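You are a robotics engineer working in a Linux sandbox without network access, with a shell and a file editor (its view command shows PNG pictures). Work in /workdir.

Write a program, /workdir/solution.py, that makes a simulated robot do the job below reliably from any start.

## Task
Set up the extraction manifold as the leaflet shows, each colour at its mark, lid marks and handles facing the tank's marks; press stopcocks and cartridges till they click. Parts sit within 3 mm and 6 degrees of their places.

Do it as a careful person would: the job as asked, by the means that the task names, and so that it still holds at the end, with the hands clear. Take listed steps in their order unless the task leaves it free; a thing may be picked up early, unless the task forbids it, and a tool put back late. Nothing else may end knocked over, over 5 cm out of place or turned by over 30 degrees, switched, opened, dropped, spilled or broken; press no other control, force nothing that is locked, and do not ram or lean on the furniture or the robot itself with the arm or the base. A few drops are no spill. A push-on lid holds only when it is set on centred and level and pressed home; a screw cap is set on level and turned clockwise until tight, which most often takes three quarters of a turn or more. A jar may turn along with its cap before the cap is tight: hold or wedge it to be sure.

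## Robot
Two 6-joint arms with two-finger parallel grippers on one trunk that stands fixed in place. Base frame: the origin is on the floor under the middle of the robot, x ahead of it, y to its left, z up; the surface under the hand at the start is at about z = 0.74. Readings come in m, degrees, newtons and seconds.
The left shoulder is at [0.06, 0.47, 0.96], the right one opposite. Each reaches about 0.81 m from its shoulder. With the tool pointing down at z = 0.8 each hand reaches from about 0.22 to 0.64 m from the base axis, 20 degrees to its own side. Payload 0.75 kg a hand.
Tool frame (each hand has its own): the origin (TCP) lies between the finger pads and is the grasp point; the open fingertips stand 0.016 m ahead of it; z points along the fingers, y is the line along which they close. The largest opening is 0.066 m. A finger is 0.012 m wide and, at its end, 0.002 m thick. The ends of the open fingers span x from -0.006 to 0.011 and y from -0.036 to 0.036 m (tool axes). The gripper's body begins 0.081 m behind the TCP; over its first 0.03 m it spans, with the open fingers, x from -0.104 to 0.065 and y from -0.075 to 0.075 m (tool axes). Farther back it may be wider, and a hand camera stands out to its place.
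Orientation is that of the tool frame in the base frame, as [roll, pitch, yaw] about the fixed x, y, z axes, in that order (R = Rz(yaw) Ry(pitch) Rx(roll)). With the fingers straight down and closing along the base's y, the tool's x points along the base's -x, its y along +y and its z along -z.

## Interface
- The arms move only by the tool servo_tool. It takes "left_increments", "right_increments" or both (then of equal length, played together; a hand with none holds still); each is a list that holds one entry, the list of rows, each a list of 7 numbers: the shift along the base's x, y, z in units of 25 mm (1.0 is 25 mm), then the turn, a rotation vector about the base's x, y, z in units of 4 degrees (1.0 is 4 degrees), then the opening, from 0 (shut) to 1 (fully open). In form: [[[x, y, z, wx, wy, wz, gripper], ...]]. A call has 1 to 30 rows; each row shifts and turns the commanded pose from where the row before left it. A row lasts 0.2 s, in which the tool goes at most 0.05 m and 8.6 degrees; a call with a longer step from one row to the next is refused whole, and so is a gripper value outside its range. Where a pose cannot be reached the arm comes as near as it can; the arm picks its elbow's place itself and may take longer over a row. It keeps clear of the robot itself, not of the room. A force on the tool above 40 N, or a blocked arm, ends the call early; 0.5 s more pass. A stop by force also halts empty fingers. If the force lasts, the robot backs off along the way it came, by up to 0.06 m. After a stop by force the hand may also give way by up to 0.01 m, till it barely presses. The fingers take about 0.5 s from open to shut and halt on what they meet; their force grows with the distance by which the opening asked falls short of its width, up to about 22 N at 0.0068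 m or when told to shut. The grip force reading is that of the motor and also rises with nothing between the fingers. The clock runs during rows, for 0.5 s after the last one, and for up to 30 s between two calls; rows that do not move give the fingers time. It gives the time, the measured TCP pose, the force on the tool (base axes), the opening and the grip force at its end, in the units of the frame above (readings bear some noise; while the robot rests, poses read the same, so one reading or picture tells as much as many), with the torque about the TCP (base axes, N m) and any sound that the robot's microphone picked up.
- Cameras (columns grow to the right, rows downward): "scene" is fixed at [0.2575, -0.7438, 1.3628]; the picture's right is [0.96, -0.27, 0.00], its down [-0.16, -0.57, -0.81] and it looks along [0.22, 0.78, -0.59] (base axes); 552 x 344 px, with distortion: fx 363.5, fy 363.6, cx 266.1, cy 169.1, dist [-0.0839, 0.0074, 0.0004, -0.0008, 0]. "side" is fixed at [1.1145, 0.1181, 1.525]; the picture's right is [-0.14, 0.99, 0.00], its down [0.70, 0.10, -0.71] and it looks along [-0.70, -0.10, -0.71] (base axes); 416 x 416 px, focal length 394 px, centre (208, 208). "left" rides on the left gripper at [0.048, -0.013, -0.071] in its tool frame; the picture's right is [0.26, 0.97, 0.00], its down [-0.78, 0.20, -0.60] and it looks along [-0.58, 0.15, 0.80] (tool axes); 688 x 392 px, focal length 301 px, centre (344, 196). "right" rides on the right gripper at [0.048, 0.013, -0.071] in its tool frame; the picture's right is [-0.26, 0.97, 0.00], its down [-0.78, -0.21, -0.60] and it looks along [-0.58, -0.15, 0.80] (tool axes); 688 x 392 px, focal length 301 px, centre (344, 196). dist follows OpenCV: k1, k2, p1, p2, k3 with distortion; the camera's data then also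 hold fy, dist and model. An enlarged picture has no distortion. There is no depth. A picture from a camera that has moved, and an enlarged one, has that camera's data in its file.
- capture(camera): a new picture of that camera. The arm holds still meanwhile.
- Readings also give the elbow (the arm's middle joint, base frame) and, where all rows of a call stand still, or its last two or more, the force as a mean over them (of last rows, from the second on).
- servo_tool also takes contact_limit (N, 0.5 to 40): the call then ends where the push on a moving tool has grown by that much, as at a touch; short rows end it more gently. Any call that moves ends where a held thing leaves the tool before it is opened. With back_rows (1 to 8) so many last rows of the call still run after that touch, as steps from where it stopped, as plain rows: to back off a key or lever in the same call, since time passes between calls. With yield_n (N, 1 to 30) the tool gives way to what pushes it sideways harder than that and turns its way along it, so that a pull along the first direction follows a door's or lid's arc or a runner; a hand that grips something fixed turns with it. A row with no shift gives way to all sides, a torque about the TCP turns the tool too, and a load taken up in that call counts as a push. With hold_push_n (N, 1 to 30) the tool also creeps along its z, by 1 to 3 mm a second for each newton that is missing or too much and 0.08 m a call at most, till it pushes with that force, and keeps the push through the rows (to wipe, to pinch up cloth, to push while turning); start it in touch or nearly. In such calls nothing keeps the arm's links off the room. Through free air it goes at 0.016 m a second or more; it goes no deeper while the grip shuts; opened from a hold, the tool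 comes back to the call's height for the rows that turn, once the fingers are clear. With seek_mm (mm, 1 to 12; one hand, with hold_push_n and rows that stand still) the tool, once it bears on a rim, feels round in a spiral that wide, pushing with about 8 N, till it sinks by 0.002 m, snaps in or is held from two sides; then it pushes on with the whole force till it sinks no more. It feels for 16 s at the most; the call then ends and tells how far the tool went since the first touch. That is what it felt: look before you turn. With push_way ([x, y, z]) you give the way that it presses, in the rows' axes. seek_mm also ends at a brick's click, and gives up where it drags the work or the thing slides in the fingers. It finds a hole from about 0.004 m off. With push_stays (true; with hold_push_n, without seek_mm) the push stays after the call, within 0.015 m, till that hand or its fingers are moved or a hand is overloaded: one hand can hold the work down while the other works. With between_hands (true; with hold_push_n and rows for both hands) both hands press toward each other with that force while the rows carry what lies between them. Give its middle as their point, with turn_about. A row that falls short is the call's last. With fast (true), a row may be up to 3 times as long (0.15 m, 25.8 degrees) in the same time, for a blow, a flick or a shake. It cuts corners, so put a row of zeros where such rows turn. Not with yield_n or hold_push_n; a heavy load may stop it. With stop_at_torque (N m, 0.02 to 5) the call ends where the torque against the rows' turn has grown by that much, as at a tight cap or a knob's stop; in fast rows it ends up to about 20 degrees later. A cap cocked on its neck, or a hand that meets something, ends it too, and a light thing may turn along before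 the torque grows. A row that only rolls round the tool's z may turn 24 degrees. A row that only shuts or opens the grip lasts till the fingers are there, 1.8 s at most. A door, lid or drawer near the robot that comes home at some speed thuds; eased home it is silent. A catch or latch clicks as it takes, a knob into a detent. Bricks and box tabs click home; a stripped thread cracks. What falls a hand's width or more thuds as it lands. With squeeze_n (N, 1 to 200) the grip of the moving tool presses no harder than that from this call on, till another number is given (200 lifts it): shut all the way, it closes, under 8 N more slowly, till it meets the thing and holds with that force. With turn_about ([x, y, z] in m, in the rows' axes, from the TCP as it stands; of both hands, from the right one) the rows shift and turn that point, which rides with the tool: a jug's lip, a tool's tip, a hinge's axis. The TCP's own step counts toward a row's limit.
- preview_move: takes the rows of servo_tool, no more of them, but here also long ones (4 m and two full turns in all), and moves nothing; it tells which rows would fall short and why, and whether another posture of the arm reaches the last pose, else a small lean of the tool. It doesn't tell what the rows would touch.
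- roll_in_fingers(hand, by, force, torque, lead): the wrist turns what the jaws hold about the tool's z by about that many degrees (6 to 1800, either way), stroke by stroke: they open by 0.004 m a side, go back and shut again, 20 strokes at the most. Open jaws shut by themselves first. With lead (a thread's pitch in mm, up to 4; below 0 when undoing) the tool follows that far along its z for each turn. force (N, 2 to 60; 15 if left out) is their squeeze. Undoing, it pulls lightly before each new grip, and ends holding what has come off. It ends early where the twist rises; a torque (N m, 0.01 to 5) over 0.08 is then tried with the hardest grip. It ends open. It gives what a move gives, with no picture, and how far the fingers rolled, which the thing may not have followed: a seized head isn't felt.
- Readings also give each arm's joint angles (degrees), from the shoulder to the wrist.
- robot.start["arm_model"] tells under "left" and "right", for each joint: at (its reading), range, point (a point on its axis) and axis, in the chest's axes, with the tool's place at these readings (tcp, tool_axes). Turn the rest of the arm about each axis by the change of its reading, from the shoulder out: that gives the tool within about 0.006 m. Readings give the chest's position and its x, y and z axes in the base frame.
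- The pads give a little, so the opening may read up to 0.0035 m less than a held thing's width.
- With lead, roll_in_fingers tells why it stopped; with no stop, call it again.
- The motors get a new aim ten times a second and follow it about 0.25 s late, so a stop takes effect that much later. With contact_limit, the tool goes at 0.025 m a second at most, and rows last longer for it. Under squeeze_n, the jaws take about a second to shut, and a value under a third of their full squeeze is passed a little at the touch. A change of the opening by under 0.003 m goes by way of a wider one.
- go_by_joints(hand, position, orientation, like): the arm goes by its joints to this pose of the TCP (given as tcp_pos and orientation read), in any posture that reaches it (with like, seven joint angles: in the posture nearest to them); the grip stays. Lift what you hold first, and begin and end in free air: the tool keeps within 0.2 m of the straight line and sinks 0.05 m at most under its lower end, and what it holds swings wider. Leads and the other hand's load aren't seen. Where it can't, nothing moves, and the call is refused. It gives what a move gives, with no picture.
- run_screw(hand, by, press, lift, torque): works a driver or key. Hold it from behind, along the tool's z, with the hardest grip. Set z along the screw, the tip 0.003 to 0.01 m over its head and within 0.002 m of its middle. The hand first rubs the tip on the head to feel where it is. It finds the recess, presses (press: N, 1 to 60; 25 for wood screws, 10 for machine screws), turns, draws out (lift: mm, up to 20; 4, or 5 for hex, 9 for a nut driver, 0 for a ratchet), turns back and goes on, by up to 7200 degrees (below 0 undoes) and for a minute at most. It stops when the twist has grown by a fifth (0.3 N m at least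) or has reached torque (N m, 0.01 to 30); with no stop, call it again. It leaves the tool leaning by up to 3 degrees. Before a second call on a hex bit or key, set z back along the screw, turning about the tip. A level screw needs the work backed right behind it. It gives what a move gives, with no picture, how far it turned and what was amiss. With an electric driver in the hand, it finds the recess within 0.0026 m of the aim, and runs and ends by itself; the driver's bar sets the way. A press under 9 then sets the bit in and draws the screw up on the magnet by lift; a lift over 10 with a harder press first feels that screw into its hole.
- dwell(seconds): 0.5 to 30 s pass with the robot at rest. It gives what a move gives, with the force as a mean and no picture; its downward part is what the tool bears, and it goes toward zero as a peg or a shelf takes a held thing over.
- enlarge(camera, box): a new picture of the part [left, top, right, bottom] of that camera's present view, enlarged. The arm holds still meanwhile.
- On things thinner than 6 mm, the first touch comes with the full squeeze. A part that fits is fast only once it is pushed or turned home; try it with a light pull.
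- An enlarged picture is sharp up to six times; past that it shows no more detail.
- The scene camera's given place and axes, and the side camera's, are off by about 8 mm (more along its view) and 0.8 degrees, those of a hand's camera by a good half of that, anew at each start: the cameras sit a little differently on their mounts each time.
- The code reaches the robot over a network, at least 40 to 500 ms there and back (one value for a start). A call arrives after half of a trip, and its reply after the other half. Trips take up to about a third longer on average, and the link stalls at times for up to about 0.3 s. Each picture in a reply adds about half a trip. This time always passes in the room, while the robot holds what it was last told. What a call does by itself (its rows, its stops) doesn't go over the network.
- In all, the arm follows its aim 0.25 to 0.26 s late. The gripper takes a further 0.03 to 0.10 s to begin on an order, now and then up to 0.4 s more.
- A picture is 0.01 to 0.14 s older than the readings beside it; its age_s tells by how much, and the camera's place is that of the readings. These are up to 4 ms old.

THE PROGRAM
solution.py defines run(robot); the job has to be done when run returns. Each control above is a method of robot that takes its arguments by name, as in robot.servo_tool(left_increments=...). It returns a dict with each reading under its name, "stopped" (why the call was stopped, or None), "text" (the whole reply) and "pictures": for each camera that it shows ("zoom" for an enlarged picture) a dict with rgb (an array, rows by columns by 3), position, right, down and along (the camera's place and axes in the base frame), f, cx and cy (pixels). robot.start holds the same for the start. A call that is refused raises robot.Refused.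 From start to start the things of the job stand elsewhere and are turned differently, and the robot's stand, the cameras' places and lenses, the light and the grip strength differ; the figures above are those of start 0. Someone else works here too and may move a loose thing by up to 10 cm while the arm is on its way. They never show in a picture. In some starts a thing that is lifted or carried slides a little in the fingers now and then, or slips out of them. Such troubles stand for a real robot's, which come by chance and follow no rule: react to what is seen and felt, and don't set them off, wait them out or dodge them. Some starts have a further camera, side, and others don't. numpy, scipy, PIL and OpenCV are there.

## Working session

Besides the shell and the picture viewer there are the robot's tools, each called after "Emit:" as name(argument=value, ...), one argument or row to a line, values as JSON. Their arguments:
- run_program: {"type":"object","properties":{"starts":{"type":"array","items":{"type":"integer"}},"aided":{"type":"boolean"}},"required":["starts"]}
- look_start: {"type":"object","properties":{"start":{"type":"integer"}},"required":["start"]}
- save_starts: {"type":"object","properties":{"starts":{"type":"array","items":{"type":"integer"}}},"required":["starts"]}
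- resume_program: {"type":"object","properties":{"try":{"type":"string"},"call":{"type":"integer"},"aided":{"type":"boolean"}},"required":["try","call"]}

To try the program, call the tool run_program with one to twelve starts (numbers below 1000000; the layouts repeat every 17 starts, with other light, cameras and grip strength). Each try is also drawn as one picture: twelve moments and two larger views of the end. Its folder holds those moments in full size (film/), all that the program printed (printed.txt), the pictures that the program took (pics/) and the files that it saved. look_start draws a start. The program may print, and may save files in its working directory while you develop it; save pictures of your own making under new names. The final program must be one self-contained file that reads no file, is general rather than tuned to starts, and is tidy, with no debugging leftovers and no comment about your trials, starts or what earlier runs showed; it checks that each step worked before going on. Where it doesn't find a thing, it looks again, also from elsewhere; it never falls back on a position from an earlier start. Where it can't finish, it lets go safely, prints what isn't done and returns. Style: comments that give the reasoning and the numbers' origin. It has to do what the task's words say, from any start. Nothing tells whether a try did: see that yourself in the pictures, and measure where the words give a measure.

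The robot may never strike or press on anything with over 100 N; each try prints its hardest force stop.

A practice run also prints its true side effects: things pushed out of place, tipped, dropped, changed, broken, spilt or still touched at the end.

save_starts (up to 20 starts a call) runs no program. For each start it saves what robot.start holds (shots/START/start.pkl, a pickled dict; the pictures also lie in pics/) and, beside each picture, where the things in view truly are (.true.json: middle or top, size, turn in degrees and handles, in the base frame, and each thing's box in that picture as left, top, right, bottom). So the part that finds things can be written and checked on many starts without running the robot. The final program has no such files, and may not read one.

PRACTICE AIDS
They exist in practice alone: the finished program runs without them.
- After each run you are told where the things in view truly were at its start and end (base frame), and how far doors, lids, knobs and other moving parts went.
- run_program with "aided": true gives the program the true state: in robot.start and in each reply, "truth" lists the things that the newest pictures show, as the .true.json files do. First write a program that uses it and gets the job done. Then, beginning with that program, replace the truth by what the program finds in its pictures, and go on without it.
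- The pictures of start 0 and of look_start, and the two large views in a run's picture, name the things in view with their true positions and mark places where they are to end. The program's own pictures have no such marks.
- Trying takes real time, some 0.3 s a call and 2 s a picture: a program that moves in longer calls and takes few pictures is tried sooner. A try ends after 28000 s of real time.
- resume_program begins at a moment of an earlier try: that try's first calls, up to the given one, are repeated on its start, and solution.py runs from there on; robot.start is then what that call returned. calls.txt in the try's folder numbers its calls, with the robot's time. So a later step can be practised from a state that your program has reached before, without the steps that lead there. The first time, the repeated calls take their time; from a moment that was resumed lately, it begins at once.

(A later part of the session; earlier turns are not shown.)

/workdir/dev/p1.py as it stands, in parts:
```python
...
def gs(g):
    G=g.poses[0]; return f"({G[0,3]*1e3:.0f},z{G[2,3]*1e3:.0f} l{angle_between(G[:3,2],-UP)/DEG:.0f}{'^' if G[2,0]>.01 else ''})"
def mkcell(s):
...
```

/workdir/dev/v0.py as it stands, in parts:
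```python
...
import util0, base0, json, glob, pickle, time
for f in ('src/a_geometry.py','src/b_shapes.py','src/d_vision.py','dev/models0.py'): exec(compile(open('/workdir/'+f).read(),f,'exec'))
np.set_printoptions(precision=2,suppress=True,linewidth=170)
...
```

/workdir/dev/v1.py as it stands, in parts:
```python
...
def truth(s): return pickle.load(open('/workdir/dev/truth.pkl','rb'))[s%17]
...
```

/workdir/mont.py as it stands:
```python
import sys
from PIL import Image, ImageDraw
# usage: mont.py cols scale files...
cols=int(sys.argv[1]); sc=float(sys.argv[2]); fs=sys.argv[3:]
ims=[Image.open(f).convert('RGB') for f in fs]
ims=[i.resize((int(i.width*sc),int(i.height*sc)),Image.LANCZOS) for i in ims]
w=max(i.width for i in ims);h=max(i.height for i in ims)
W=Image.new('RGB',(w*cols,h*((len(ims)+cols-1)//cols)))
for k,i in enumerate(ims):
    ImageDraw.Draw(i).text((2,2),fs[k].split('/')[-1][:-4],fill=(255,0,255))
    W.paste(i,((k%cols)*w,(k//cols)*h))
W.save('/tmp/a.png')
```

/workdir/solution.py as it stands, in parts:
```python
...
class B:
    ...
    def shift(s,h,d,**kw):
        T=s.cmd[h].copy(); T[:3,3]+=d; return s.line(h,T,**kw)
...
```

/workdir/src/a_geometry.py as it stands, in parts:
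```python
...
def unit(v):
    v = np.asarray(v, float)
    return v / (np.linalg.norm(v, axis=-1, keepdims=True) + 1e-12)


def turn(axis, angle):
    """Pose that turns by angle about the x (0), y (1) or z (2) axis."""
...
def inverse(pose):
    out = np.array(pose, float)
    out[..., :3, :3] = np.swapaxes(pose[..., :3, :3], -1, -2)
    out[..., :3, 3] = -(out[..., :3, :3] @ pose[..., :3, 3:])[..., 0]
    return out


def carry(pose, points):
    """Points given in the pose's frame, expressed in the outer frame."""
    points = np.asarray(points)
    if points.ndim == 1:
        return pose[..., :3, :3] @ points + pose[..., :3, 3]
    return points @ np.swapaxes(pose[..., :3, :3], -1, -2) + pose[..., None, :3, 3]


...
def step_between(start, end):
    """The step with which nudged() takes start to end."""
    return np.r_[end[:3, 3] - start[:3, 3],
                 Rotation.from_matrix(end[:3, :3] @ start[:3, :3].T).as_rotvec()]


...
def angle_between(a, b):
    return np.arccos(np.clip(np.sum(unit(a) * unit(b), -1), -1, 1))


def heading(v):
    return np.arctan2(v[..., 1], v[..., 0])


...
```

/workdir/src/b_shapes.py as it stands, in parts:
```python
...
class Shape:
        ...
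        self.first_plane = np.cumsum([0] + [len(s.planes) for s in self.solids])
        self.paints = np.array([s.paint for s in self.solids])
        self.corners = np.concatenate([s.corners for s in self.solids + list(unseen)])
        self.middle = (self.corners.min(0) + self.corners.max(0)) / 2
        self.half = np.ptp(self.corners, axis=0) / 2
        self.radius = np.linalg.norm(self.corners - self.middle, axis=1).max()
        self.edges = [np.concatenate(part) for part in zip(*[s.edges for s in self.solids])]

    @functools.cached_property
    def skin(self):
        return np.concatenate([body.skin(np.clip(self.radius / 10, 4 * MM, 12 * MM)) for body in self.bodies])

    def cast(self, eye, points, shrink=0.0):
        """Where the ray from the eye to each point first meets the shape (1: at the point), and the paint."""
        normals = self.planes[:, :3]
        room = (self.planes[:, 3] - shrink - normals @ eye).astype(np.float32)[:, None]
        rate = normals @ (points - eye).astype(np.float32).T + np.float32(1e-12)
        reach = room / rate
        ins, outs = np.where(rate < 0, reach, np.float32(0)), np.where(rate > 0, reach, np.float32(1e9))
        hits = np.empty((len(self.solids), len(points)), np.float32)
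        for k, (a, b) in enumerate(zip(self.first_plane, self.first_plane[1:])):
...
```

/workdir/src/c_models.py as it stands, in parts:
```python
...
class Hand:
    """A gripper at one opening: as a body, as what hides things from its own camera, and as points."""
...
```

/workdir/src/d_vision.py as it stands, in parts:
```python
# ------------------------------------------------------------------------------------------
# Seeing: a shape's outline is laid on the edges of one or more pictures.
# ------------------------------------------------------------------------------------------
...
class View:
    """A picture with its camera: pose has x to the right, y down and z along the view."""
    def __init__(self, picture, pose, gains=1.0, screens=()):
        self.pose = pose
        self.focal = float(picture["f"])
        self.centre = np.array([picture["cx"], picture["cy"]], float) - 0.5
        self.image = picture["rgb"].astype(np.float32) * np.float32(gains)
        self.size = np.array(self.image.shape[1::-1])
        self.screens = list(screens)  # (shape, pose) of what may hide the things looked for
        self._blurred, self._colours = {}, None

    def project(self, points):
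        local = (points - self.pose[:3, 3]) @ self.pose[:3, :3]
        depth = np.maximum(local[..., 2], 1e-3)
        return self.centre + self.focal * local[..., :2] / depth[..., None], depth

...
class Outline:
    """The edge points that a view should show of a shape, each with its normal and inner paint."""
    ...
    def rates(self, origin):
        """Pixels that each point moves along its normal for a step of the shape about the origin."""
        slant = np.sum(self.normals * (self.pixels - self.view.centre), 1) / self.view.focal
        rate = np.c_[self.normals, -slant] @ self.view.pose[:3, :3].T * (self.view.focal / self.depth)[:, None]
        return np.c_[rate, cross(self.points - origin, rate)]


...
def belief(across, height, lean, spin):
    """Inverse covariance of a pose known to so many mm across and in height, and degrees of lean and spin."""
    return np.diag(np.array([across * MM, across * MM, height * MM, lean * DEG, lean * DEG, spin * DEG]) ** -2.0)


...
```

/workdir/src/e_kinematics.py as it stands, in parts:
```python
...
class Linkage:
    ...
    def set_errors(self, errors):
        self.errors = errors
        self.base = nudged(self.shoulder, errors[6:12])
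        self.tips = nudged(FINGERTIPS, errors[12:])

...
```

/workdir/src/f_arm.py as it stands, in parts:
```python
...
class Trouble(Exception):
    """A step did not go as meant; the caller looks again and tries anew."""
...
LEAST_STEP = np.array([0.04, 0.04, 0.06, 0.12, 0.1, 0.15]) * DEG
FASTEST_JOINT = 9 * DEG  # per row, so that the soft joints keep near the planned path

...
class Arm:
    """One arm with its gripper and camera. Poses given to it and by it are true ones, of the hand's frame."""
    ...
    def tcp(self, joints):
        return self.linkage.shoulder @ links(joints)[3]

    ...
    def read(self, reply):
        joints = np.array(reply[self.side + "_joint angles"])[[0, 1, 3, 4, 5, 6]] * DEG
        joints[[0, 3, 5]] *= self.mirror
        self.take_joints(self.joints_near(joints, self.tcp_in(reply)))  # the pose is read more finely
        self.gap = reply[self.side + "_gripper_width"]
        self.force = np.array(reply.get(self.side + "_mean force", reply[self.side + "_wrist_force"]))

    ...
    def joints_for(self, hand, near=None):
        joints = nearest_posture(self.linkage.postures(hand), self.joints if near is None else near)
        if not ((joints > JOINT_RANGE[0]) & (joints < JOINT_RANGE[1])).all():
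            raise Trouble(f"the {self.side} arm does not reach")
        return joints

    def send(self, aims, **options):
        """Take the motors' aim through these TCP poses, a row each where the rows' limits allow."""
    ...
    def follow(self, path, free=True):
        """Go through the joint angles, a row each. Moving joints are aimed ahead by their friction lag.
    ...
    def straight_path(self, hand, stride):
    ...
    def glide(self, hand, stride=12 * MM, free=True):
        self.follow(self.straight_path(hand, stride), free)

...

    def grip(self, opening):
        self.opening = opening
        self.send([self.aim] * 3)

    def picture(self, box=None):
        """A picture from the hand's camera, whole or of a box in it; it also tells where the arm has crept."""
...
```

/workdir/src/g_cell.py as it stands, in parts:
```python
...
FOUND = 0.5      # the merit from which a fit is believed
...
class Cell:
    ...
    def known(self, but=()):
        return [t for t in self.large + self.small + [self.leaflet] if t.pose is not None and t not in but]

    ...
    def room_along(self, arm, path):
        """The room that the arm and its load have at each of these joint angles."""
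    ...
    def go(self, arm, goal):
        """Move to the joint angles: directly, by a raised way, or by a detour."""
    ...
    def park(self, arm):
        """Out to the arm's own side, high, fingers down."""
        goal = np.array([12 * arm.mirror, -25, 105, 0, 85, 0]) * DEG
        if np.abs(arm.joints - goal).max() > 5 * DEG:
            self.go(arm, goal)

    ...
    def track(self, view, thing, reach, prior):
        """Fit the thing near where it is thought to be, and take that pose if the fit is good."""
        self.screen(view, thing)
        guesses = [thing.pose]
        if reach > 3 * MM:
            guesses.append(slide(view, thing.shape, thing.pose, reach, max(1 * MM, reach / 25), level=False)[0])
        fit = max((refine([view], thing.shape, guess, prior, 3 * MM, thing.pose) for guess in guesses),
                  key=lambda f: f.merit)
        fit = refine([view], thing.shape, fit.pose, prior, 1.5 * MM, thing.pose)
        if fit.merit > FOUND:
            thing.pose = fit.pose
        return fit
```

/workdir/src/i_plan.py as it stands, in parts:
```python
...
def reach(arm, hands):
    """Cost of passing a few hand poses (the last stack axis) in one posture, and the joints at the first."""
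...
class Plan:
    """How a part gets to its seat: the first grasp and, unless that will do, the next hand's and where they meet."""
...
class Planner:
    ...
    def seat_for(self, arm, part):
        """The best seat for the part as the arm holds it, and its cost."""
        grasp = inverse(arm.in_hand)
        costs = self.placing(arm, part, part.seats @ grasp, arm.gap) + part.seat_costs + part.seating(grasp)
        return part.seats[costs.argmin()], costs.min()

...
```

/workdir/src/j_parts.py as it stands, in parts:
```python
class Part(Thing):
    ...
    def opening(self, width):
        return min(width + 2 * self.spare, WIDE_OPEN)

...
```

```bash
cd /workdir; cat > src/k_steps.py <<'E'
# ------------------------------------------------------------------------------------------
# Handling the parts.
# ------------------------------------------------------------------------------------------

class Worker:
    def __init__(self, cell, finder):
        self.cell, self.finder, self.planner = cell, finder, Planner(cell)

    def sight(self, arm, thing, reach=15 * MM):
        view = self.cell.view(arm, carry(thing.pose, thing.shape.corners), reach)
        if self.cell.track(view, thing, reach, belief(6, 3, 8, 8)).merit < FOUND:
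            raise Trouble(f"the {thing.name} is not where it was thought to be")
        return view

    def sight_load(self, arm, view=None):
        part = arm.load
        view = view or self.cell.view(arm, carry(part.pose, part.shape.corners), 5 * MM)
        frame = np.kron(np.eye(2), arm.hand[:3, :3])
        prior = frame @ np.diag(np.r_[np.array([3, 1, 3]) * MM, np.array([4, 10, 4]) * DEG] ** -2.0) @ frame.T
        fit = self.cell.track(view, part, 6 * MM, prior)
        arm.in_hand = inverse(arm.hand) @ part.pose
        return fit

    def close_on(self, arm, part, grasp):
        pose, width = grasp.poses[0], grasp.widths[0]
        arm.opening = part.opening(width)
        self.cell.go(arm, reach(arm, part.pose @ pose @ shift(z=[-APPROACH, 0]))[1])
        self.sight(arm, part)
        target = part.pose @ pose
        arm.settle(target @ shift(z=-16 * MM), 1.5 * MM, loose=target[:3, 2])
        arm.glide(target, 8 * MM)
        arm.settle(target, 1.2 * MM, tries=3)
        arm.grip(0)
        if abs(arm.gap - width) > 4 * MM:
            raise Trouble(f"the fingers missed the {part.name}")
        arm.load, arm.in_hand = part, inverse(arm.hand) @ part.pose

    def pick(self, arm, part, grasp):
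        self.cell.park(self.cell.other(arm))
        self.close_on(arm, part, grasp)
        arm.glide(shift(z=part.lift) @ arm.hand)
        self.sight_load(arm)

    def let_go(self, arm):
        part, arm.load = arm.load, None
        arm.grip(part.opening(arm.gap + 1 * MM))
        best = None
        for share in np.linspace(0, 1, 5):
            way = unit(share * UP - (1 - share) * arm.hand[:3, 2] + 1e-3)
            try:
                path = arm.straight_path(shift(*way * APPROACH) @ arm.hand, 9 * MM)
            except Trouble:
                continue
            room = self.cell.room_along(arm, path)
            merit = 3 * room.min() + room.mean()
            if best is None or merit > best[0]:
                best = merit, path
        if best:
            arm.follow(best[1])

    def hand_over(self, part, plan):
        giver, taker = plan.arm, self.cell.other(plan.arm)
        self.cell.go(giver, reach(giver, plan.site @ plan.grasp.poses[0] @ shift(z=[0, -APPROACH]))[1])
        self.close_on(taker, part, plan.next_grasp)
        self.let_go(giver)
        self.cell.park(giver)
        self.sight_load(taker)

    def seat(self, arm, part):
        cell, base = self.cell, part.base
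        seat = self.planner.seat_for(arm, part)[0]
        drop = seat[2, 3] - part.seat[2, 3]

        def hand_at(height):
            return base.pose @ shift(z=np.asarray(height) - drop) @ seat @ inverse(arm.in_hand)

        hover = reach(arm, hand_at([part.hover, drop]))[1]
        if not part.light:
            cell.go(arm, self.vantage(arm, base, hover))
            self.sight(arm, base)
            hover = reach(arm, hand_at([part.hover, drop]))[1]
        cell.go(arm, hover)
        corners = part.shape.corners[part.shape.corners[:, 2] < 1 * MM]
        for height in (part.hover, part.mouth + 4 * MM):
            if height < part.hover:
                arm.settle(hand_at(height), 1.5 * MM, carry(arm.in_hand, corners), UP)
            view = cell.view(arm, np.r_[carry(part.pose, part.shape.corners), carry(base.pose @ shift(z=part.mouth) @ part.seat, corners)], 15 * MM)
            self.sight_load(arm, view)
            if part.light:
                cell.track(view, base, 10 * MM if height == part.hover else 3 * MM, belief(4, 2, 0.5, 1))
        arm.settle(hand_at(part.mouth + 3 * MM), 0.8 * MM, carry(arm.in_hand, corners), UP)
        for height in [part.mouth - 7 * MM] + list(np.arange(drop, part.mouth - 10 * MM, 30 * MM)[::-1]):
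            arm.glide(hand_at(height - 1 * MM), 5 * MM, free=False)
            note("lowered", part.name, height / MM, step_between(hand_at(height), arm.hand) / U6)
        if part.plugs:
            for force in (5, 10, 15, 20):
                arm.sounds = ""
                arm.push(-force * base.pose[:3, 2], part.pose[:3, 3])
                note("pushed", force, step_between(hand_at(0), arm.hand) / U6)
                self.sight_load(arm)
                if "click" in arm.sounds:
                    break
        self.let_go(arm)
        part.pose = base.pose @ shift(z=-drop) @ seat
        part.seated = True
        view = cell.view(arm, carry(part.pose, part.shape.corners), 25 * MM)
        cell.track(view, part, 5 * MM, belief(3, 3, 3, 3))

    def vantage(self, arm, thing, near):
        """Joint angles near these from which the most of the thing shows past the hand and its load."""
        cell, hand = self.cell, arm.linkage.hand(near)
        choices = []
        for offset in itertools.product((-0.1, -0.05, 0, 0.05, 0.1), (-0.1, -0.05, 0, 0.05, 0.1), (0, 0.05)):
            moved = shift(*offset) @ hand
            try:
                joints = arm.joints_for(moved, near)
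            except Trouble:
                continue
            view = View(arm.wide, moved @ arm.linkage.lens)
            view.screens = [(Hand.at(arm.gap).screen, moved)] + [
                (t.shape, moved @ arm.in_hand if t is arm.load else t.pose) for t in cell.known([thing])]
            outline = Outline(view, thing.shape, thing.pose)
            choices.append((len(outline.points) * (1 - 2 * np.linalg.norm(offset)), joints))
        for _, joints in sorted(choices, key=lambda choice: -choice[0]):
            if cell.room_along(arm, joints[None])[0] > 12 * MM:
                return joints
        return near

    def install(self, part):
        while not part.seated:
            plan = self.planner.plan(part)
            note("plan", part.name, plan)
            if not plan.arm or not np.isfinite(plan.cost):
                raise Trouble(f"no way to take the {part.name} to its place")
            if plan.arm.load is not part:
                self.pick(plan.arm, part, plan.grasp)
            elif plan.next_grasp:
                self.hand_over(part, plan)
            else:
                self.seat(plan.arm, part)


E
python3 - <<'E'
s=open('src/f_arm.py').read()
s=s.replace('''FASTEST_JOINT =''','''STIFFNESS = np.array([43, 80, 220, 10, 40, 7])  # N m per radian, measured by pressing on the bench
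FASTEST_JOINT =''')
s=s.replace('''    def grip(self, opening):''','''    def push(self, force, point):
        """Press at a point and ease off. Each joint is aimed ahead by as much as it gives under that force."""
        ahead = self.linkage.rates(self.joints, point)[:3, :6].T @ force / STIFFNESS
        start, count = self.joints, int(np.linalg.norm(force) / 2.5) + 2
        self.follow(start + np.outer(np.linspace(0, 1, count)[1:], ahead), free=False)
        self.pressed = self.hand
        note("press", self.force, (self.joints - start) / DEG, ahead / DEG)
        self.send(self.tcp(np.linspace(start + ahead, self.joints, count)[1:]))

    def grip(self, opening):''')
open('src/f_arm.py','w').write(s)
s=open('src/g_cell.py').read()
s=s.replace('''        if fit.merit > FOUND:
            thing.pose = fit.pose
        return fit''','''        if fit.merit > FOUND:
            self.place(thing, fit.pose)
        return fit

    def manifold(self):
        return [self.tank] + [part for part in [self.rack, self.lid] + self.small if part.seated]

    def place(self, thing, pose):
        """Note a new pose of the thing; what is assembled with it goes along."""
        if thing.pose is not None and thing in self.manifold():
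            change = pose @ inverse(thing.pose)
            for other in self.manifold():
                other.pose = change @ other.pose
        thing.pose = pose''')
open('src/g_cell.py','w').write(s)
s=open('src/d_vision.py').read()
s=s.replace('''        self.image = picture["rgb"].astype(np.float32) * np.float32(gains)
        self.size = np.array(self.image.shape[1::-1])
''','''        self.rgb, self.gains = picture["rgb"], np.float32(gains)
        self.size = np.array(self.rgb.shape[1::-1])
''').replace('''    def project(self, points):''','''    @functools.cached_property
    def image(self):
        return self.rgb.astype(np.float32) * self.gains

    def project(self, points):''')
open('src/d_vision.py','w').write(s)
E
cat > dev/dbg.py <<'E'
# ---- development wrapper: logging only ----
import os, pickle, time, traceback, re
cv2.setNumThreads(1)
np.set_printoptions(precision=1, suppress=True, linewidth=200)
U6 = np.array([MM] * 3 + [DEG] * 3)
START = int(os.getcwd().split('start')[-1].split('_')[0]) if '_start' in os.getcwd() else 0
DBG = dict(t=0, n=0, truth={}, calls=0, pics=0, cell=None)
LOG = open('log.txt', 'w') if '_start' in os.getcwd() else None
def _gs(g):
    G = g.poses[0]; return f"({G[0,3]*1e3:.0f},z{G[2,3]*1e3:.0f} l{angle_between(G[:3,2],-UP)/DEG:.0f}{'^' if G[2,0]>.01 else ''})"
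Plan.__repr__ = lambda p: f"{p.cost:.1f}" + (p.arm.side[0].upper() + _gs(p.grasp) + (_gs(p.next_grasp) if p.next_grasp else '') if p.arm else '')
def note(*a):
    print(f"{DBG['t']:.0f}s c{DBG['calls']}", *[f'{x:.1f}' if isinstance(x, float) else re.sub(r'\[ +', '[', re.sub(' +', ' ', str(x))) for x in a], file=LOG, flush=True)
def _key(n):
    w = n.split(); return ' '.join(w[-2:]) if 'board' in n else (w[0] + ' ' + w[-1] if w[0] in COLOURS.values() else w[-1])
def true_of(thing, fresh=False):
    t = DBG['truth'].get(thing.name)
    if t is None or (fresh and t['call'] != DBG['lastpic']): return None
    return shift(*t['centre']) @ turn(2, t['yaw'] * DEG) @ turn(0, t.get('tilt', 0) * DEG) @ shift(*-thing.shape.middle)
class Spy:
    def __init__(s, r):
        s.r = r; s.start = r.start; s.Refused = r.Refused; s.take(r.start, True)
    def take(s, r, pic):
        DBG['t'] = r.get('time', DBG['t'])
        if pic:
            DBG['lastpic'] = DBG['calls']
            for t in r.get('truth', []): DBG['truth'][_key(t['name'])] = dict(t, call=DBG['calls'])
    def __getattr__(s, n):
        def f(**k):
            r = getattr(s.r, n)(**k); DBG['calls'] += 1; DBG['pics'] += bool(r.get('pictures')); s.take(r, bool(r.get('pictures')))
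            odd = [l for l in r['text'].split('\n') if not re.match(r'(time|left|right|chest)', l)] if not r.get('pictures') else []
            if odd or r['stopped']: note('TEXT', odd, r['stopped'])
            return r
        return f
def overlay(view, items, text):
    im = np.clip(view.image, 0, 255).astype(np.uint8)[:, :, ::-1].copy()
    for shape, pose, col in items:
        for u in Outline(view, shape, pose).pixels: cv2.circle(im, tuple((u * 8).astype(int)), 10, col, -1, cv2.LINE_AA, 3)
    DBG['n'] += 1
    for c, w in (((0, 0, 0), 3), ((0, 255, 255), 1)): cv2.putText(im, f"{DBG['n']} {text}", (3, im.shape[0] - 6), 0, .7, c, w)
    cv2.imwrite(f"v{DBG['n']:03d}.jpg", im)
    return f"v{DBG['n']}"
def versus(thing, pose):
    T = true_of(thing, True)
    if T is None: return ''
    t = DBG['truth'][thing.name]
    return f"err {(carry(pose, thing.shape.middle) - t['centre']) / MM} tilt {angle_between(pose[:3, 2], UP) / DEG:.1f}/{t.get('tilt', 0)} yaw {heading(pose[:3, 0]) / DEG:.1f}/{t['yaw']}"
_track = Cell.track
def track(self, view, thing, *a, **k):
    before = thing.pose; f = _track(self, view, thing, *a, **k)
    n = overlay(view, [(thing.shape, f.pose, (255, 0, 255))], f'{thing.name} {f.merit:.2f}')
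    note(n, thing.name, f'm{f.merit:.2f} n{f.count}', step_between(before, f.pose) / U6, versus(thing, f.pose))
    pickle.dump(dict(rgb=cv2.imencode('.png', view.rgb)[1], f=view.focal, c=view.centre + .5, pose=view.pose, gains=view.gains, name=thing.name, before=before, fit=f.pose, args=a, kw=k, side=view.arm.side,
                     things={t.name: t.pose for t in self.known()}, hands=[(x.gap, x.hand) for x in (view.arm, self.other(view.arm))], truth=dict(DBG['truth'])), open(f"v{DBG['n']:03d}.pkl", 'wb'))
    return f
if LOG: Cell.track = track
_settle = Arm.settle
def settle(self, hand, *a, **k):
    c = DBG['calls']; r = _settle(self, hand, *a, **k); note('settle', self.side, DBG['calls'] - c, step_between(hand, self.hand) / U6); return r
Arm.settle = settle
_grip = Arm.grip
def grip(self, o, *a, **k):
    h = self.hand; _grip(self, o, *a, **k); note('grip', self.side, o / MM, self.gap / MM, step_between(h, self.hand)[:3] / MM)
Arm.grip = grip
E
cat > dev/aid1.py <<'E'
def run(robot):
    robot = Spy(robot); t0 = time.time()
    cell = Cell(robot); K = pickle.load(open(f'/workdir/dev/cal{START}.pkl', 'rb'))['K']
    for n, t in pickle.load(open('/workdir/dev/truth.pkl', 'rb'))[START % 17].items(): DBG['truth'].setdefault(_key(n), dict(t, call=-1))
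    for a in cell.arms:
        a.linkage.lens = K[a.side][0]; a.linkage.set_errors(K[a.side][1])
        rgb = a.wide['rgb'].reshape(-1, 3).astype(float); r = rgb / (rgb[:, 1:2] + 1); m = (r[:, 0] > .6) & (r[:, 0] < .9) & (r[:, 2] < 1.02) & (rgb[:, 1] > 60) & (rgb[:, 1] < 245)
        if m.sum() > 3000: a.gains = np.array([.78, 1, .9]) / np.median(r[m], 0)
    def seed(t):
        if true_of(t) is not None: cell.place(t, true_of(t))
    for t in cell.large + cell.small + [cell.leaflet]: seed(t)
    if cell.leaflet.pose is None: cell.leaflet.pose = shift(.81, -.03, BENCH) @ turn(2, -90 * DEG)
    w = Worker(cell, None)
    for a in cell.arms: a.glide(shift(z=.05) @ a.hand)
    for p in PARTS(cell):
        for k in range(2):
            try:
                w.install(p); break
            except Trouble as e:
                note('TROUBLE', e); robot.capture(camera='scene')
                for t in (p, cell.tank):
                    if not any(a.load is t for a in cell.arms): seed(t)
                for a in cell.arms:
                    try:
                        if not a.load: a.grip(30 * MM)
                        a.glide(shift(z=.03) @ a.hand)
                    except Trouble as e: note('TROUBLE2', e)
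            except Exception: note(traceback.format_exc()); return
        if any(a.load for a in cell.arms): break
    print(DBG['t'], DBG['calls'], DBG['pics'], time.time() - t0, time.process_time())
E
cat > mk.sh <<'E'
#!/bin/bash
# usage: mk.sh [extra files]
cd /workdir; cat src/*.py "$@" > solution.py; python3 -m py_compile solution.py
E
chmod +x mk.sh; echo "PARTS=lambda c:[c.rack,c.tubes[0],c.tubes[3],c.lid,c.stopcocks[1],c.stopcocks[2],c.cartridges[1]]" > dev/parts.py; ./mk.sh dev/dbg.py dev/aid1.py dev/parts.py
```

```text
(no output)
```

Emit:
run_program(
  starts=[10,16,13,8],
  aided=true,
)

```text
start 10: the program ran to its end; ended at 259 s after 133 calls; force stops 1, the hardest at 50 N; side effects: spe cock yellow is still touched; picture: runs/008_start10/film.png
truly, at the start (base frame, m): glass manifold tank middle [0.361, 0.04, 0.795], turned -68.0 degrees; white tube rack middle [0.375, 0.35, 0.793], turned -90.0 degrees; manifold lid middle [0.457, 0.35, 0.768], turned -90.0 degrees; red collection tube middle [0.3, 0.324, 0.789], turned -90.0 degrees; yellow collection tube middle [0.3, 0.428, 0.789], turned -90.0 degrees; green collection tube middle [0.3, 0.272, 0.789], turned -90.0 degrees; blue collection tube middle [0.3, 0.376, 0.789], turned -90.0 degrees; red stopcock middle [0.52, -0.276, 0.75], turned 3.0 degrees; red extraction cartridge middle [0.303, -0.424, 0.749], turned -123.0 degrees; yellow stopcock middle [0.307, -0.194, 0.757], turned 112.0 degrees; yellow extraction cartridge middle [0.529, -0.399, 0.749], turned 18.0 degrees; green stopcock middle [0.371, -0.36, 0.757], turned 32.0 degrees; green extraction cartridge middle [0.358, -0.406, 0.749], turned 84.0 degrees; blue stopcock middle [0.283,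 -0.123, 0.747], turned 88.0 degrees; blue extraction cartridge middle [0.495, 0.091, 0.749], turned 9.0 degrees; manifold tube board middle [0.375, 0.35, 0.756], turned -90.0 degrees
truly, at the end (base frame, m): glass manifold tank middle [0.364, 0.021, 0.795], turned -70.0 degrees; white tube rack middle [0.359, 0.035, 0.801], turned -69.0 degrees; manifold lid middle [0.544, -0.029, 0.902], turned 174.0 degrees; red collection tube middle [0.3, 0.324, 0.789], turned -90.0 degrees; yellow collection tube middle [0.3, 0.428, 0.789], turned -90.0 degrees; green collection tube middle [0.3, 0.272, 0.789], turned -90.0 degrees; blue collection tube middle [0.3, 0.376, 0.789], turned -90.0 degrees; red stopcock middle [0.52, -0.276, 0.75], turned 3.0 degrees; red extraction cartridge middle [0.303, -0.424, 0.749], turned -123.0 degrees; yellow stopcock middle [0.564, -0.04, 0.929], turned 169.0 degrees; yellow extraction cartridge middle [0.529, -0.399, 0.749], turned 18.0 degrees; green stopcock middle [0.371, -0.36, 0.757], turned 32.0 degrees; green extraction cartridge middle [0.358, -0.406, 0.749], turned 84.0 degrees; blue stopcock middle [0.283, -0.123, 0.747], turned 88.0 degrees; blue extraction cartridge middle [0.495, 0.091, 0.749], turned 9.0 degrees; extraction manifold leaflet middle [0.692, 0.019, 0.873], turned -92.0 degrees
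258.8 133 28 356.35924339294434 10.440232216

start 16: the program ran to its end; ended at 71 s after 35 calls; force stops 1, the hardest at 40 N; side effects: spe rack is still touched; picture: runs/008_start16/film.png
truly, at the start (base frame, m): glass manifold tank middle [0.343, -0.01, 0.795], turned -101.0 degrees; white tube rack middle [0.425, 0.3, 0.793], turned -90.0 degrees; manifold lid middle [0.507, 0.3, 0.768], turned -90.0 degrees; red collection tube middle [0.35, 0.274, 0.789], turned -90.0 degrees; yellow collection tube middle [0.35, 0.378, 0.789], turned -90.0 degrees; green collection tube middle [0.35, 0.222, 0.789], turned -90.0 degrees; blue collection tube middle [0.35, 0.326, 0.789], turned -90.0 degrees; red stopcock middle [0.47, -0.425, 0.75], turned -180.0 degrees; red extraction cartridge middle [0.513, 0.06, 0.749], turned -104.0 degrees; yellow stopcock middle [0.539, -0.38, 0.75], turned -78.0 degrees; yellow extraction cartridge middle [0.517, -0.077, 0.749], turned -123.0 degrees; green stopcock middle [0.502, -0.18, 0.75], turned -94.0 degrees; green extraction cartridge middle [0.31, -0.368, 0.749], turned -151.0 degrees; blue stopcock middle [0.481, -0.471, 0.75], turned 125.0 degrees; blue extraction cartridge middle [0.341, -0.453, 0.749], turned 8.0 degrees; manifold cartridge board middle [0.425, -0.31, 0.759], turned -90.0 degrees
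truly, at the end (base frame, m): glass manifold tank middle [0.347, -0.01, 0.795], turned -106.0 degrees; white tube rack middle [0.36, 0.005, 0.921], turned -110.0 degrees; manifold lid middle [0.507, 0.3, 0.768], turned -90.0 degrees; red collection tube middle [0.35, 0.274, 0.789], turned -90.0 degrees; yellow collection tube middle [0.35, 0.378, 0.789], turned -90.0 degrees; green collection tube middle [0.35, 0.222, 0.789], turned -90.0 degrees; blue collection tube middle [0.35, 0.326, 0.789], turned -90.0 degrees; red stopcock middle [0.47, -0.425, 0.75], turned -180.0 degrees; red extraction cartridge middle [0.513, 0.06, 0.749], turned -104.0 degrees; yellow stopcock middle [0.539, -0.38, 0.75], turned -78.0 degrees; yellow extraction cartridge middle [0.517, -0.077, 0.749], turned -123.0 degrees; green stopcock middle [0.502, -0.18, 0.75], turned -94.0 degrees; green extraction cartridge middle [0.31, -0.368, 0.749], turned -151.0 degrees; blue stopcock middle [0.481, -0.471, 0.75], turned 125.0 degrees; blue extraction cartridge middle [0.341, -0.453, 0.749], turned 8.0 degrees; manifold tube board middle [0.425, 0.3, 0.756], turned -90.0 degrees
71.3 35 8 101.07012963294983 4.881172695

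start 13: the program ran to its end; ended at 68 s after 39 calls; force stops 1, the hardest at 49 N; side effects: spe rack is still touched; picture: runs/008_start13/film.png
truly, at the start (base frame, m): glass manifold tank middle [0.43, 0.049, 0.795], turned 167.0 degrees; white tube rack middle [0.49, 0.398, 0.793], turned -90.0 degrees; manifold lid middle [0.557, 0.35, 0.768], turned -90.0 degrees; red collection tube middle [0.4, 0.324, 0.789], turned -90.0 degrees; yellow collection tube middle [0.4, 0.428, 0.789], turned -90.0 degrees; green collection tube middle [0.4, 0.272, 0.789], turned -90.0 degrees; blue collection tube middle [0.4, 0.376, 0.789], turned -90.0 degrees; red stopcock middle [0.402, -0.267, 0.757], turned 113.0 degrees; red extraction cartridge middle [0.361, -0.236, 0.751], turned -92.0 degrees; yellow stopcock middle [0.493, -0.412, 0.75], turned -172.0 degrees; yellow extraction cartridge middle [0.51, -0.384, 0.749], turned 84.0 degrees; green stopcock middle [0.469, -0.257, 0.757], turned -32.0 degrees; green extraction cartridge middle [0.501, -0.107, 0.749], turned 25.0 degrees; blue stopcock middle [0.638, -0.136, 0.75], turned 71.0 degrees; blue extraction cartridge middle [0.597, -0.324, 0.749], turned 94.0 degrees; manifold tube board middle [0.475, 0.35, 0.756], turned -90.0 degrees
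truly, at the end (base frame, m): glass manifold tank middle [0.43, 0.048, 0.795], turned 167.0 degrees; white tube rack middle [0.444, 0.04, 0.915], turned -15.0 degrees; manifold lid middle [0.557, 0.35, 0.768], turned -90.0 degrees; red collection tube middle [0.4, 0.324, 0.789], turned -90.0 degrees; yellow collection tube middle [0.4, 0.428, 0.789], turned -90.0 degrees; green collection tube middle [0.4, 0.272, 0.789], turned -90.0 degrees; blue collection tube middle [0.4, 0.376, 0.789], turned -90.0 degrees; red extraction cartridge middle [0.361, -0.236, 0.751], turned -92.0 degrees; yellow stopcock middle [0.493, -0.412, 0.75], turned -172.0 degrees; yellow extraction cartridge middle [0.51, -0.384, 0.749], turned 84.0 degrees; green stopcock middle [0.469, -0.257, 0.757], turned -32.0 degrees; green extraction cartridge middle [0.501, -0.107, 0.749], turned 25.0 degrees; blue stopcock middle [0.638, -0.136, 0.75], turned 71.0 degrees; blue extraction cartridge middle [0.597, -0.324, 0.749], turned 94.0 degrees; manifold tube board middle [0.475, 0.35, 0.756], turned -90.0 degrees; manifold cartridge board middle [0.475, -0.26, 0.759], turned -90.0 degrees
67.6 39 8 95.69255352020264 3.51554946

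start 8: the program ran to its end; ended at 168 s after 93 calls; force stops 0; side effects: spe lid is still touched; picture: runs/008_start8/film.png
truly, at the start (base frame, m): glass manifold tank middle [0.429, -0.098, 0.795], turned -21.0 degrees; white tube rack middle [0.475, 0.25, 0.793], turned -90.0 degrees; manifold lid middle [0.557, 0.25, 0.768], turned -90.0 degrees; red collection tube middle [0.4, 0.224, 0.789], turned -90.0 degrees; yellow collection tube middle [0.4, 0.328, 0.789], turned -90.0 degrees; green collection tube middle [0.4, 0.172, 0.789], turned -90.0 degrees; blue collection tube middle [0.4, 0.276, 0.789], turned -90.0 degrees; red stopcock middle [0.458, -0.493, 0.75], turned 104.0 degrees; red extraction cartridge middle [0.492, -0.408, 0.757], turned 16.0 degrees; yellow stopcock middle [0.405, -0.386, 0.757], turned 144.0 degrees; yellow extraction cartridge middle [0.59, -0.28, 0.749], turned -155.0 degrees; green stopcock middle [0.491, -0.512, 0.75], turned -25.0 degrees; green extraction cartridge middle [0.621, -0.32, 0.749], turned 105.0 degrees; blue stopcock middle [0.377, -0.439, 0.75], turned 146.0 degrees; blue extraction cartridge middle [0.327, -0.238, 0.749], turned 6.0 degrees; manifold tube board middle [0.475, 0.25, 0.756], turned -90.0 degrees
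truly, at the end (base frame, m): glass manifold tank middle [0.429, -0.098, 0.795], turned -21.0 degrees; white tube rack middle [0.389, -0.206, 0.767], turned -5.0 degrees; manifold lid middle [0.319, 0.012, 0.926], turned -20.0 degrees; red collection tube middle [0.359, -0.075, 0.797], turned -138.0 degrees; yellow collection tube middle [0.4, 0.328, 0.789], turned -90.0 degrees; green collection tube middle [0.4, 0.172, 0.789], turned -90.0 degrees; blue collection tube middle [0.4, 0.276, 0.789], turned -90.0 degrees; red stopcock middle [0.458, -0.493, 0.75], turned 104.0 degrees; red extraction cartridge middle [0.492, -0.408, 0.757], turned 16.0 degrees; yellow stopcock middle [0.405, -0.386, 0.757], turned 144.0 degrees; yellow extraction cartridge middle [0.59, -0.28, 0.749], turned -155.0 degrees; green stopcock middle [0.491, -0.512, 0.75], turned -25.0 degrees; green extraction cartridge middle [0.621, -0.32, 0.749], turned 105.0 degrees; blue stopcock middle [0.377, -0.439, 0.75], turned 146.0 degrees; blue extraction cartridge middle [0.326, -0.239, 0.749], turned 10.0 degrees; manifold tube board middle [0.475, 0.25, 0.756], turned -90.0 degrees
167.9 93 22 217.9205551147461 11.560516803
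```

```bash
cd /workdir/runs; cut -c1-170 008_start16/log.txt; cut -c1-170 008_start10/log.txt; cd ..; rm -f /tmp/a.png; python3 mont.py 3 0.75 runs/008_start16/v00[1-5].jpg runs/008_start13/v00[1-4].jpg
```

```text
6s c2 plan rack 0.1L(-94,z78 l0)
15s c5 v1 rack m0.86 n78 [6.7 -9.8 -1.4 0.1 -0.4 -1.4] err [6.4 -9.9 -1.4] tilt 0.5/0 yaw -91.4/-90.0
21s c8 settle left 3 [0.5 0.1 1.1 -0.1 0. 0. ]
23s c9 settle left 0 [-0.7 -0.3 -0.3 -0. 0.2 -0. ]
24s c10 grip left 0.0 11.0 [0.3 -0. 0. ]
28s c12 v2 rack m0.53 n37 [-0.7 3.7 0.6 1.1 -0.9 -0.5] err [9.1 -10.9 8. ] tilt 1.9/6 yaw -92.0/-92.0
28s c12 plan rack -0.8L(-91,z75 l1)
33s c14 v3 tank m0.76 n101 [-2. -7.8 1.8 -1.4 -3.1 -1.7] err [-5.4 -6.3 1.9] tilt 3.3/0 yaw -102.7/-101.0
36s c16 v4 rack m0.39 n27 [0.3 2.8 0. 1.6 -1.1 -0. ] err [3.7 -10. 11. ] tilt 4.3/6 yaw -102.7/-105.0
39s c18 settle left 2 [-0.3 -0.5 -0.6 0.1 0.2 0.1]
39s c19 v5 rack m0.42 n35 [-1. -2.4 2.1 -0.6 -0.1 -0.1] err [5.8 -10.7 4.9] tilt 3.6/2 yaw -102.8/-106.0
43s c21 settle left 2 [-0.3 -0.3 -0.7 -0.2 -0. 0.1]
45s c22 lowered rack 92.0 [1.8 -1.1 7.3 -0.8 -0.5 0.3]
48s c23 lowered rack 66.0 [10. -3.4 26. -3. -2.3 0.8]
52s c24 lowered rack 36.0 [25.5 -7. 44.6 -5.6 -5.2 1.4]
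56s c25 TEXT ['stops so far: 1, the hardest at 40 N', 'stopped in row 16 (left hand): the force on the tool passed its limit at 40 N (the readings are from after the stop
56s c25 TROUBLE the left arm was stopped: stopped in row 16 (left hand): the force on the tool passed its limit at 40 N (the readings are from after the stop); the comman
58s c27 TEXT ['stops so far: 1, the hardest at 40 N'] None
60s c28 TEXT ['stops so far: 1, the hardest at 40 N'] None
60s c28 grip right 30.0 29.9 [-0.1 0.3 -0.2]
62s c29 TEXT ['stops so far: 1, the hardest at 40 N'] None
62s c29 plan rack -0.7L(-91,z75 l1)
65s c30 TEXT ['stops so far: 1, the hardest at 40 N'] None
65s c31 v6 tank m0.48 n106 [2.9 -7.7 2.1 -2.6 -5.2 -2.4] err [-7.7 -4.9 2.2] tilt 5.8/0 yaw -105.4/-106.0
65s c31 TROUBLE the tank is not where it was thought to be
68s c33 TEXT ['stops so far: 1, the hardest at 40 N'] None
69s c34 TEXT ['stops so far: 1, the hardest at 40 N'] None
69s c34 grip right 30.0 29.9 [0.3 -0.1 1.1]
71s c35 TEXT ['stops so far: 1, the hardest at 40 N'] None
6s c2 plan rack 0.1L(-94,z78 l0)
16s c5 v1 rack m0.88 n113 [2.7 -2. -0.6 -0.1 1.6 0. ] err [4. -1.9 -0.7] tilt 1.6/0 yaw -90.0/-90.0
20s c7 settle left 2 [0.8 0.7 1.2 -0.3 0. 0. ]
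26s c10 settle left 2 [0. -0.2 -1.2 0. 0.1 0.1]
27s c11 grip left 0.0 11.2 [0.1 -0. 0.1]
31s c13 v2 rack m0.54 n25 [-0.1 1.8 -0.2 -5.1 -1.7 -0.3] err [2.9 1.5 0.7] tilt 5.1/3 yaw -90.5/-91.0
31s c13 plan rack -0.9L(-85,z85 l5^)
36s c15 v3 tank m0.58 n97 [2.9 -3.6 2.2 -0.1 0.3 0. ] err [3.2 -3.4 2.2] tilt 0.3/0 yaw -68.0/-68.0
39s c17 v4 rack m0.65 n54 [-0.6 1.3 0. -1.6 -2.1 -0.4] err [-0.4 2.9 2.2] tilt 2.5/9 yaw -68.5/-69.0
48s c22 settle left 5 [1. 3.4 0.3 0.5 0.1 0.3]
48s c23 v5 rack m0.58 n24 [-0.6 0.7 -0.2 -0.3 -3.4 0.6] err [-3.9 7.2 -4.6] tilt 3.3/8 yaw -67.1/-69.0
58s c28 settle left 5 [0.5 1.3 1.7 -0. -0.3 0.2]
60s c29 lowered rack 92.0 [-4.4 -3.8 -4.6 0.1 0.7 -0.6]
62s c30 lowered rack 60.0 [7.3 -1.3 8.4 -1.4 -1.4 0. ]
66s c31 lowered rack 30.0 [-7.4 -9.2 -5.3 -0.9 -0.1 -1.1]
68s c32 lowered rack 0.0 [-6.5 -8.8 -6.6 -1. -0.3 -1.4]
71s c33 grip left 17.5 17.4 [-0.8 -0.5 0. ]
73s c35 v6 rack m0.24 n116 [-3.4 -1.6 2.1 0.2 0.8 -1.1] err [-3.6 14.6 -0.7] tilt 1.1/0 yaw -69.1/-69.0
73s c35 plan red tube 0.1L(-0,z71 l0)
77s c37 v7 red tube m0.47 n32 [3.4 -2.4 1.4 0.1 -0. -0. ] err [3.4 -2.5 1.4] tilt 0.1/0 yaw -90.0/-90.0
77s c37 TROUBLE the red tube is not where it was thought to be
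80s c39 grip left 30.0 30.4 [-0.6 -0.4 0.1]
84s c41 grip right 30.0 30.1 [0.1 2.5 -0.8]
86s c42 plan red tube 0.1L(-0,z71 l0)
90s c45 v8 red tube m0.45 n32 [2.5 -2. 1. 0.6 0.7 -0. ] err [3. -2.4 1. ] tilt 0.9/0 yaw -90.0/-90.0
90s c45 TROUBLE the red tube is not where it was thought to be
93s c47 grip left 30.0 30.4 [-0. 0.8 0.3]
97s c49 grip right 30.0 30.1 [0.4 0. -0.1]
99s c50 plan blue tube 1.0L(0,z71 l10)
104s c53 v9 blue tube m0.47 n32 [3.9 -2. 1. 0.4 0.1 -0. ] err [4. -2.2 1. ] tilt 0.4/0 yaw -90.0/-90.0
104s c53 TROUBLE the blue tube is not where it was thought to be
106s c55 grip left 30.0 30.4 [-0.3 0.6 -0.2]
110s c57 grip right 30.0 30.1 [-0.5 0.2 -0.7]
112s c58 plan blue tube 1.0L(0,z71 l10)
116s c61 v10 blue tube m0.47 n32 [4.1 -2.6 0.7 -0. -0.3 -0. ] err [3.9 -2.6 0.7] tilt 0.3/0 yaw -90.0/-90.0
116s c61 TROUBLE the blue tube is not where it was thought to be
119s c63 grip left 30.0 30.4 [0.1 0. 0.3]
122s c65 grip right 30.0 30.1 [0.1 -0.1 -0.6]
124s c66 plan lid 0.5L(-0,z26 l0)
131s c69 v11 lid m0.88 n169 [3.7 -2. 0.5 0.9 -0.3 -0.1] err [3.6 -2.3 0.5] tilt 1.0/0 yaw -90.1/-90.0
133s c70 settle left 1 [-0.5 -0.2 -1.9 -0. 0.1 -0.2]
139s c73 settle left 2 [0.8 0.8 0.4 -0.1 -0.2 0.2]
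140s c74 grip left 0.0 59.5 [-0.9 0. -0.2]
143s c76 v12 lid m0.86 n168 [-0.1 0.6 0.3 -0.1 -0.2 -0.1] err [3.1 -2.6 -0.5] tilt 1.0/0 yaw -90.2/-90.0
143s c76 plan lid -0.6L(-0,z26 l0)
148s c78 v13 tank m0.63 n41 [3.2 -2.7 1.3 -0.1 -1.4 0.4] err [2. -2.6 1.4] tilt 1.4/0 yaw -69.6/-70.0
151s c80 v14 lid m0.85 n168 [0. 0.2 0.1 0.1 -0.1 -0. ] err [1.6 -3.2 -0.5] tilt 2.1/2 yaw -69.6/-69.0
157s c83 settle left 3 [0.1 -0. -3.1 0.1 0.3 0.1]
157s c84 v15 lid m0.86 n168 [-0. -0. -0. 0. 0. 0.] err [1.7 -3.1 -0.7] tilt 1.4/1 yaw -69.5/-69.0
166s c89 settle left 5 [1.2 -0.9 -0.3 -0.3 -0.3 0. ]
168s c90 lowered lid 15.8 [-0.6 1. -2.1 -0.1 -0.1 -0.1]
170s c91 lowered lid 0.0 [-0.3 1. 0.4 -0.1 -0.2 -0.1]
173s c92 grip left 66.0 66.0 [0.2 0.5 0.2]
175s c94 v16 lid m0.89 n168 [-0.1 1.1 -0.6 1.1 1.1 -0.1] err [2.4 -2.9 0.3] tilt 1.1/0 yaw -69.7/-70.0
175s c94 plan yellow stopcock 1.6R(-3,z24 l60)
186s c97 v17 yellow stopcock m0.65 n69 [3.1 -4.1 0.8 0.4 0.4 0.4] err [3.1 -4.1 0.8] tilt 41.2/41 yaw 112.4/112.0
190s c99 settle right 2 [-0.5 1.4 0.2 0.2 -0.2 0.1]
194s c101 settle right 1 [-0.6 -0.5 -0. -0.1 0.1 0. ]
196s c102 grip right 0.0 11.5 [0.2 0.5 -0.4]
198s c104 v18 yellow stopcock m0.57 n57 [-0.7 0.6 0. -0.6 -1.2 1.3] err [2.8 -2.6 1. ] tilt 40.5/40 yaw 113.4/111.0
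198s c104 plan yellow stopcock 0.3R(-4,z24 l58)
210s c107 v19 yellow stopcock m0.69 n60 [1.8 -2.1 0.2 -1.8 -0.1 2.7] err [4.1 -1.5 1.2] tilt 4.1/5 yaw -66.0/-70.0
210s c107 v20 lid m0.71 n70 [1.7 1.1 0.3 -1.5 0. 0.1] err [4. -1.3 0.6] tilt 0.6/0 yaw -69.6/-70.0
215s c109 settle right 2 [0.1 -0.8 -2.6 -0.3 0.2 0.3]
215s c110 v21 yellow stopcock m0.55 n53 [-1. 1.5 -0.1 1.6 0.7 1.5] err [4.3 -0.5 0.3] tilt 0.7/2 yaw -67.8/-73.0
215s c110 v22 lid m0.71 n104 [0.3 0.3 -0.2 0.2 0.2 -0.3] err [4.4 -1. 0.3] tilt 0.3/0 yaw -69.9/-70.0
224s c115 settle right 5 [0.5 0.2 1. -0.1 -0.1 -0. ]
226s c116 lowered yellow stopcock 0.0 [0.7 1.3 6. 0.6 -0.1 -0.2]
228s c117 TEXT ['heard: snap'] None
228s c117 press [2.8 5. 13.7] [0.1 -0.4 0.6 -1.9 -0.6 -0.4] [0. 2.1 0.4 -5. -0.2 0.1]
229s c118 pushed 5 [2.3 -1.1 0.5 -0.4 -1.6 -0.2]
229s c119 v23 yellow stopcock m0.56 n41 [-0.5 0.6 -0. 2.5 2.1 -1.6] err [4.5 -0.3 0.6] tilt 1.6/0 yaw -71.6/-76.0
232s c120 press [1.5 7.6 28.2] [0.6 -0.8 -0.1 -3.6 -1.1 -0.1] [0. 4.1 0.8 -9.7 -0.4 0.2]
234s c121 pushed 10 [2.7 -1.6 -0.7 0.2 -3.4 -0.9]
234s c122 v24 yellow stopcock m0.54 n38 [-1.1 0.8 2.1 3.3 2.4 -4.1] err [4.1 -0.6 0.9] tilt 3.1/1 yaw -74.8/-75.0
237s c123 TEXT ['stops so far: 1, the hardest at 50 N', 'stopped in row 7 (right hand): the force on the tool passed its limit at 50 N (the readings are from after the st
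237s c123 TROUBLE the right arm was stopped: stopped in row 7 (right hand): the force on the tool passed its limit at 50 N (the readings are from after the stop); the com
239s c125 TEXT ['stops so far: 1, the hardest at 50 N'] None
239s c125 grip left 30.0 30.1 [0.6 0.1 -0.6]
242s c126 TEXT ['stops so far: 1, the hardest at 50 N'] None
244s c127 TEXT ['stops so far: 1, the hardest at 50 N'] None
244s c127 plan yellow stopcock 4.9R(-6,z21 l51)(1,z14 l135^)
250s c128 TEXT ['stops so far: 1, the hardest at 50 N'] None
252s c129 TEXT ['stops so far: 1, the hardest at 50 N'] None
252s c129 TROUBLE no free way for the left arm
255s c131 TEXT ['stops so far: 1, the hardest at 50 N'] None
255s c131 grip left 30.0 30.1 [0.2 -0.5 1.7]
257s c132 TEXT ['stops so far: 1, the hardest at 50 N'] None
259s c133 TEXT ['stops so far: 1, the hardest at 50 N'] None
```

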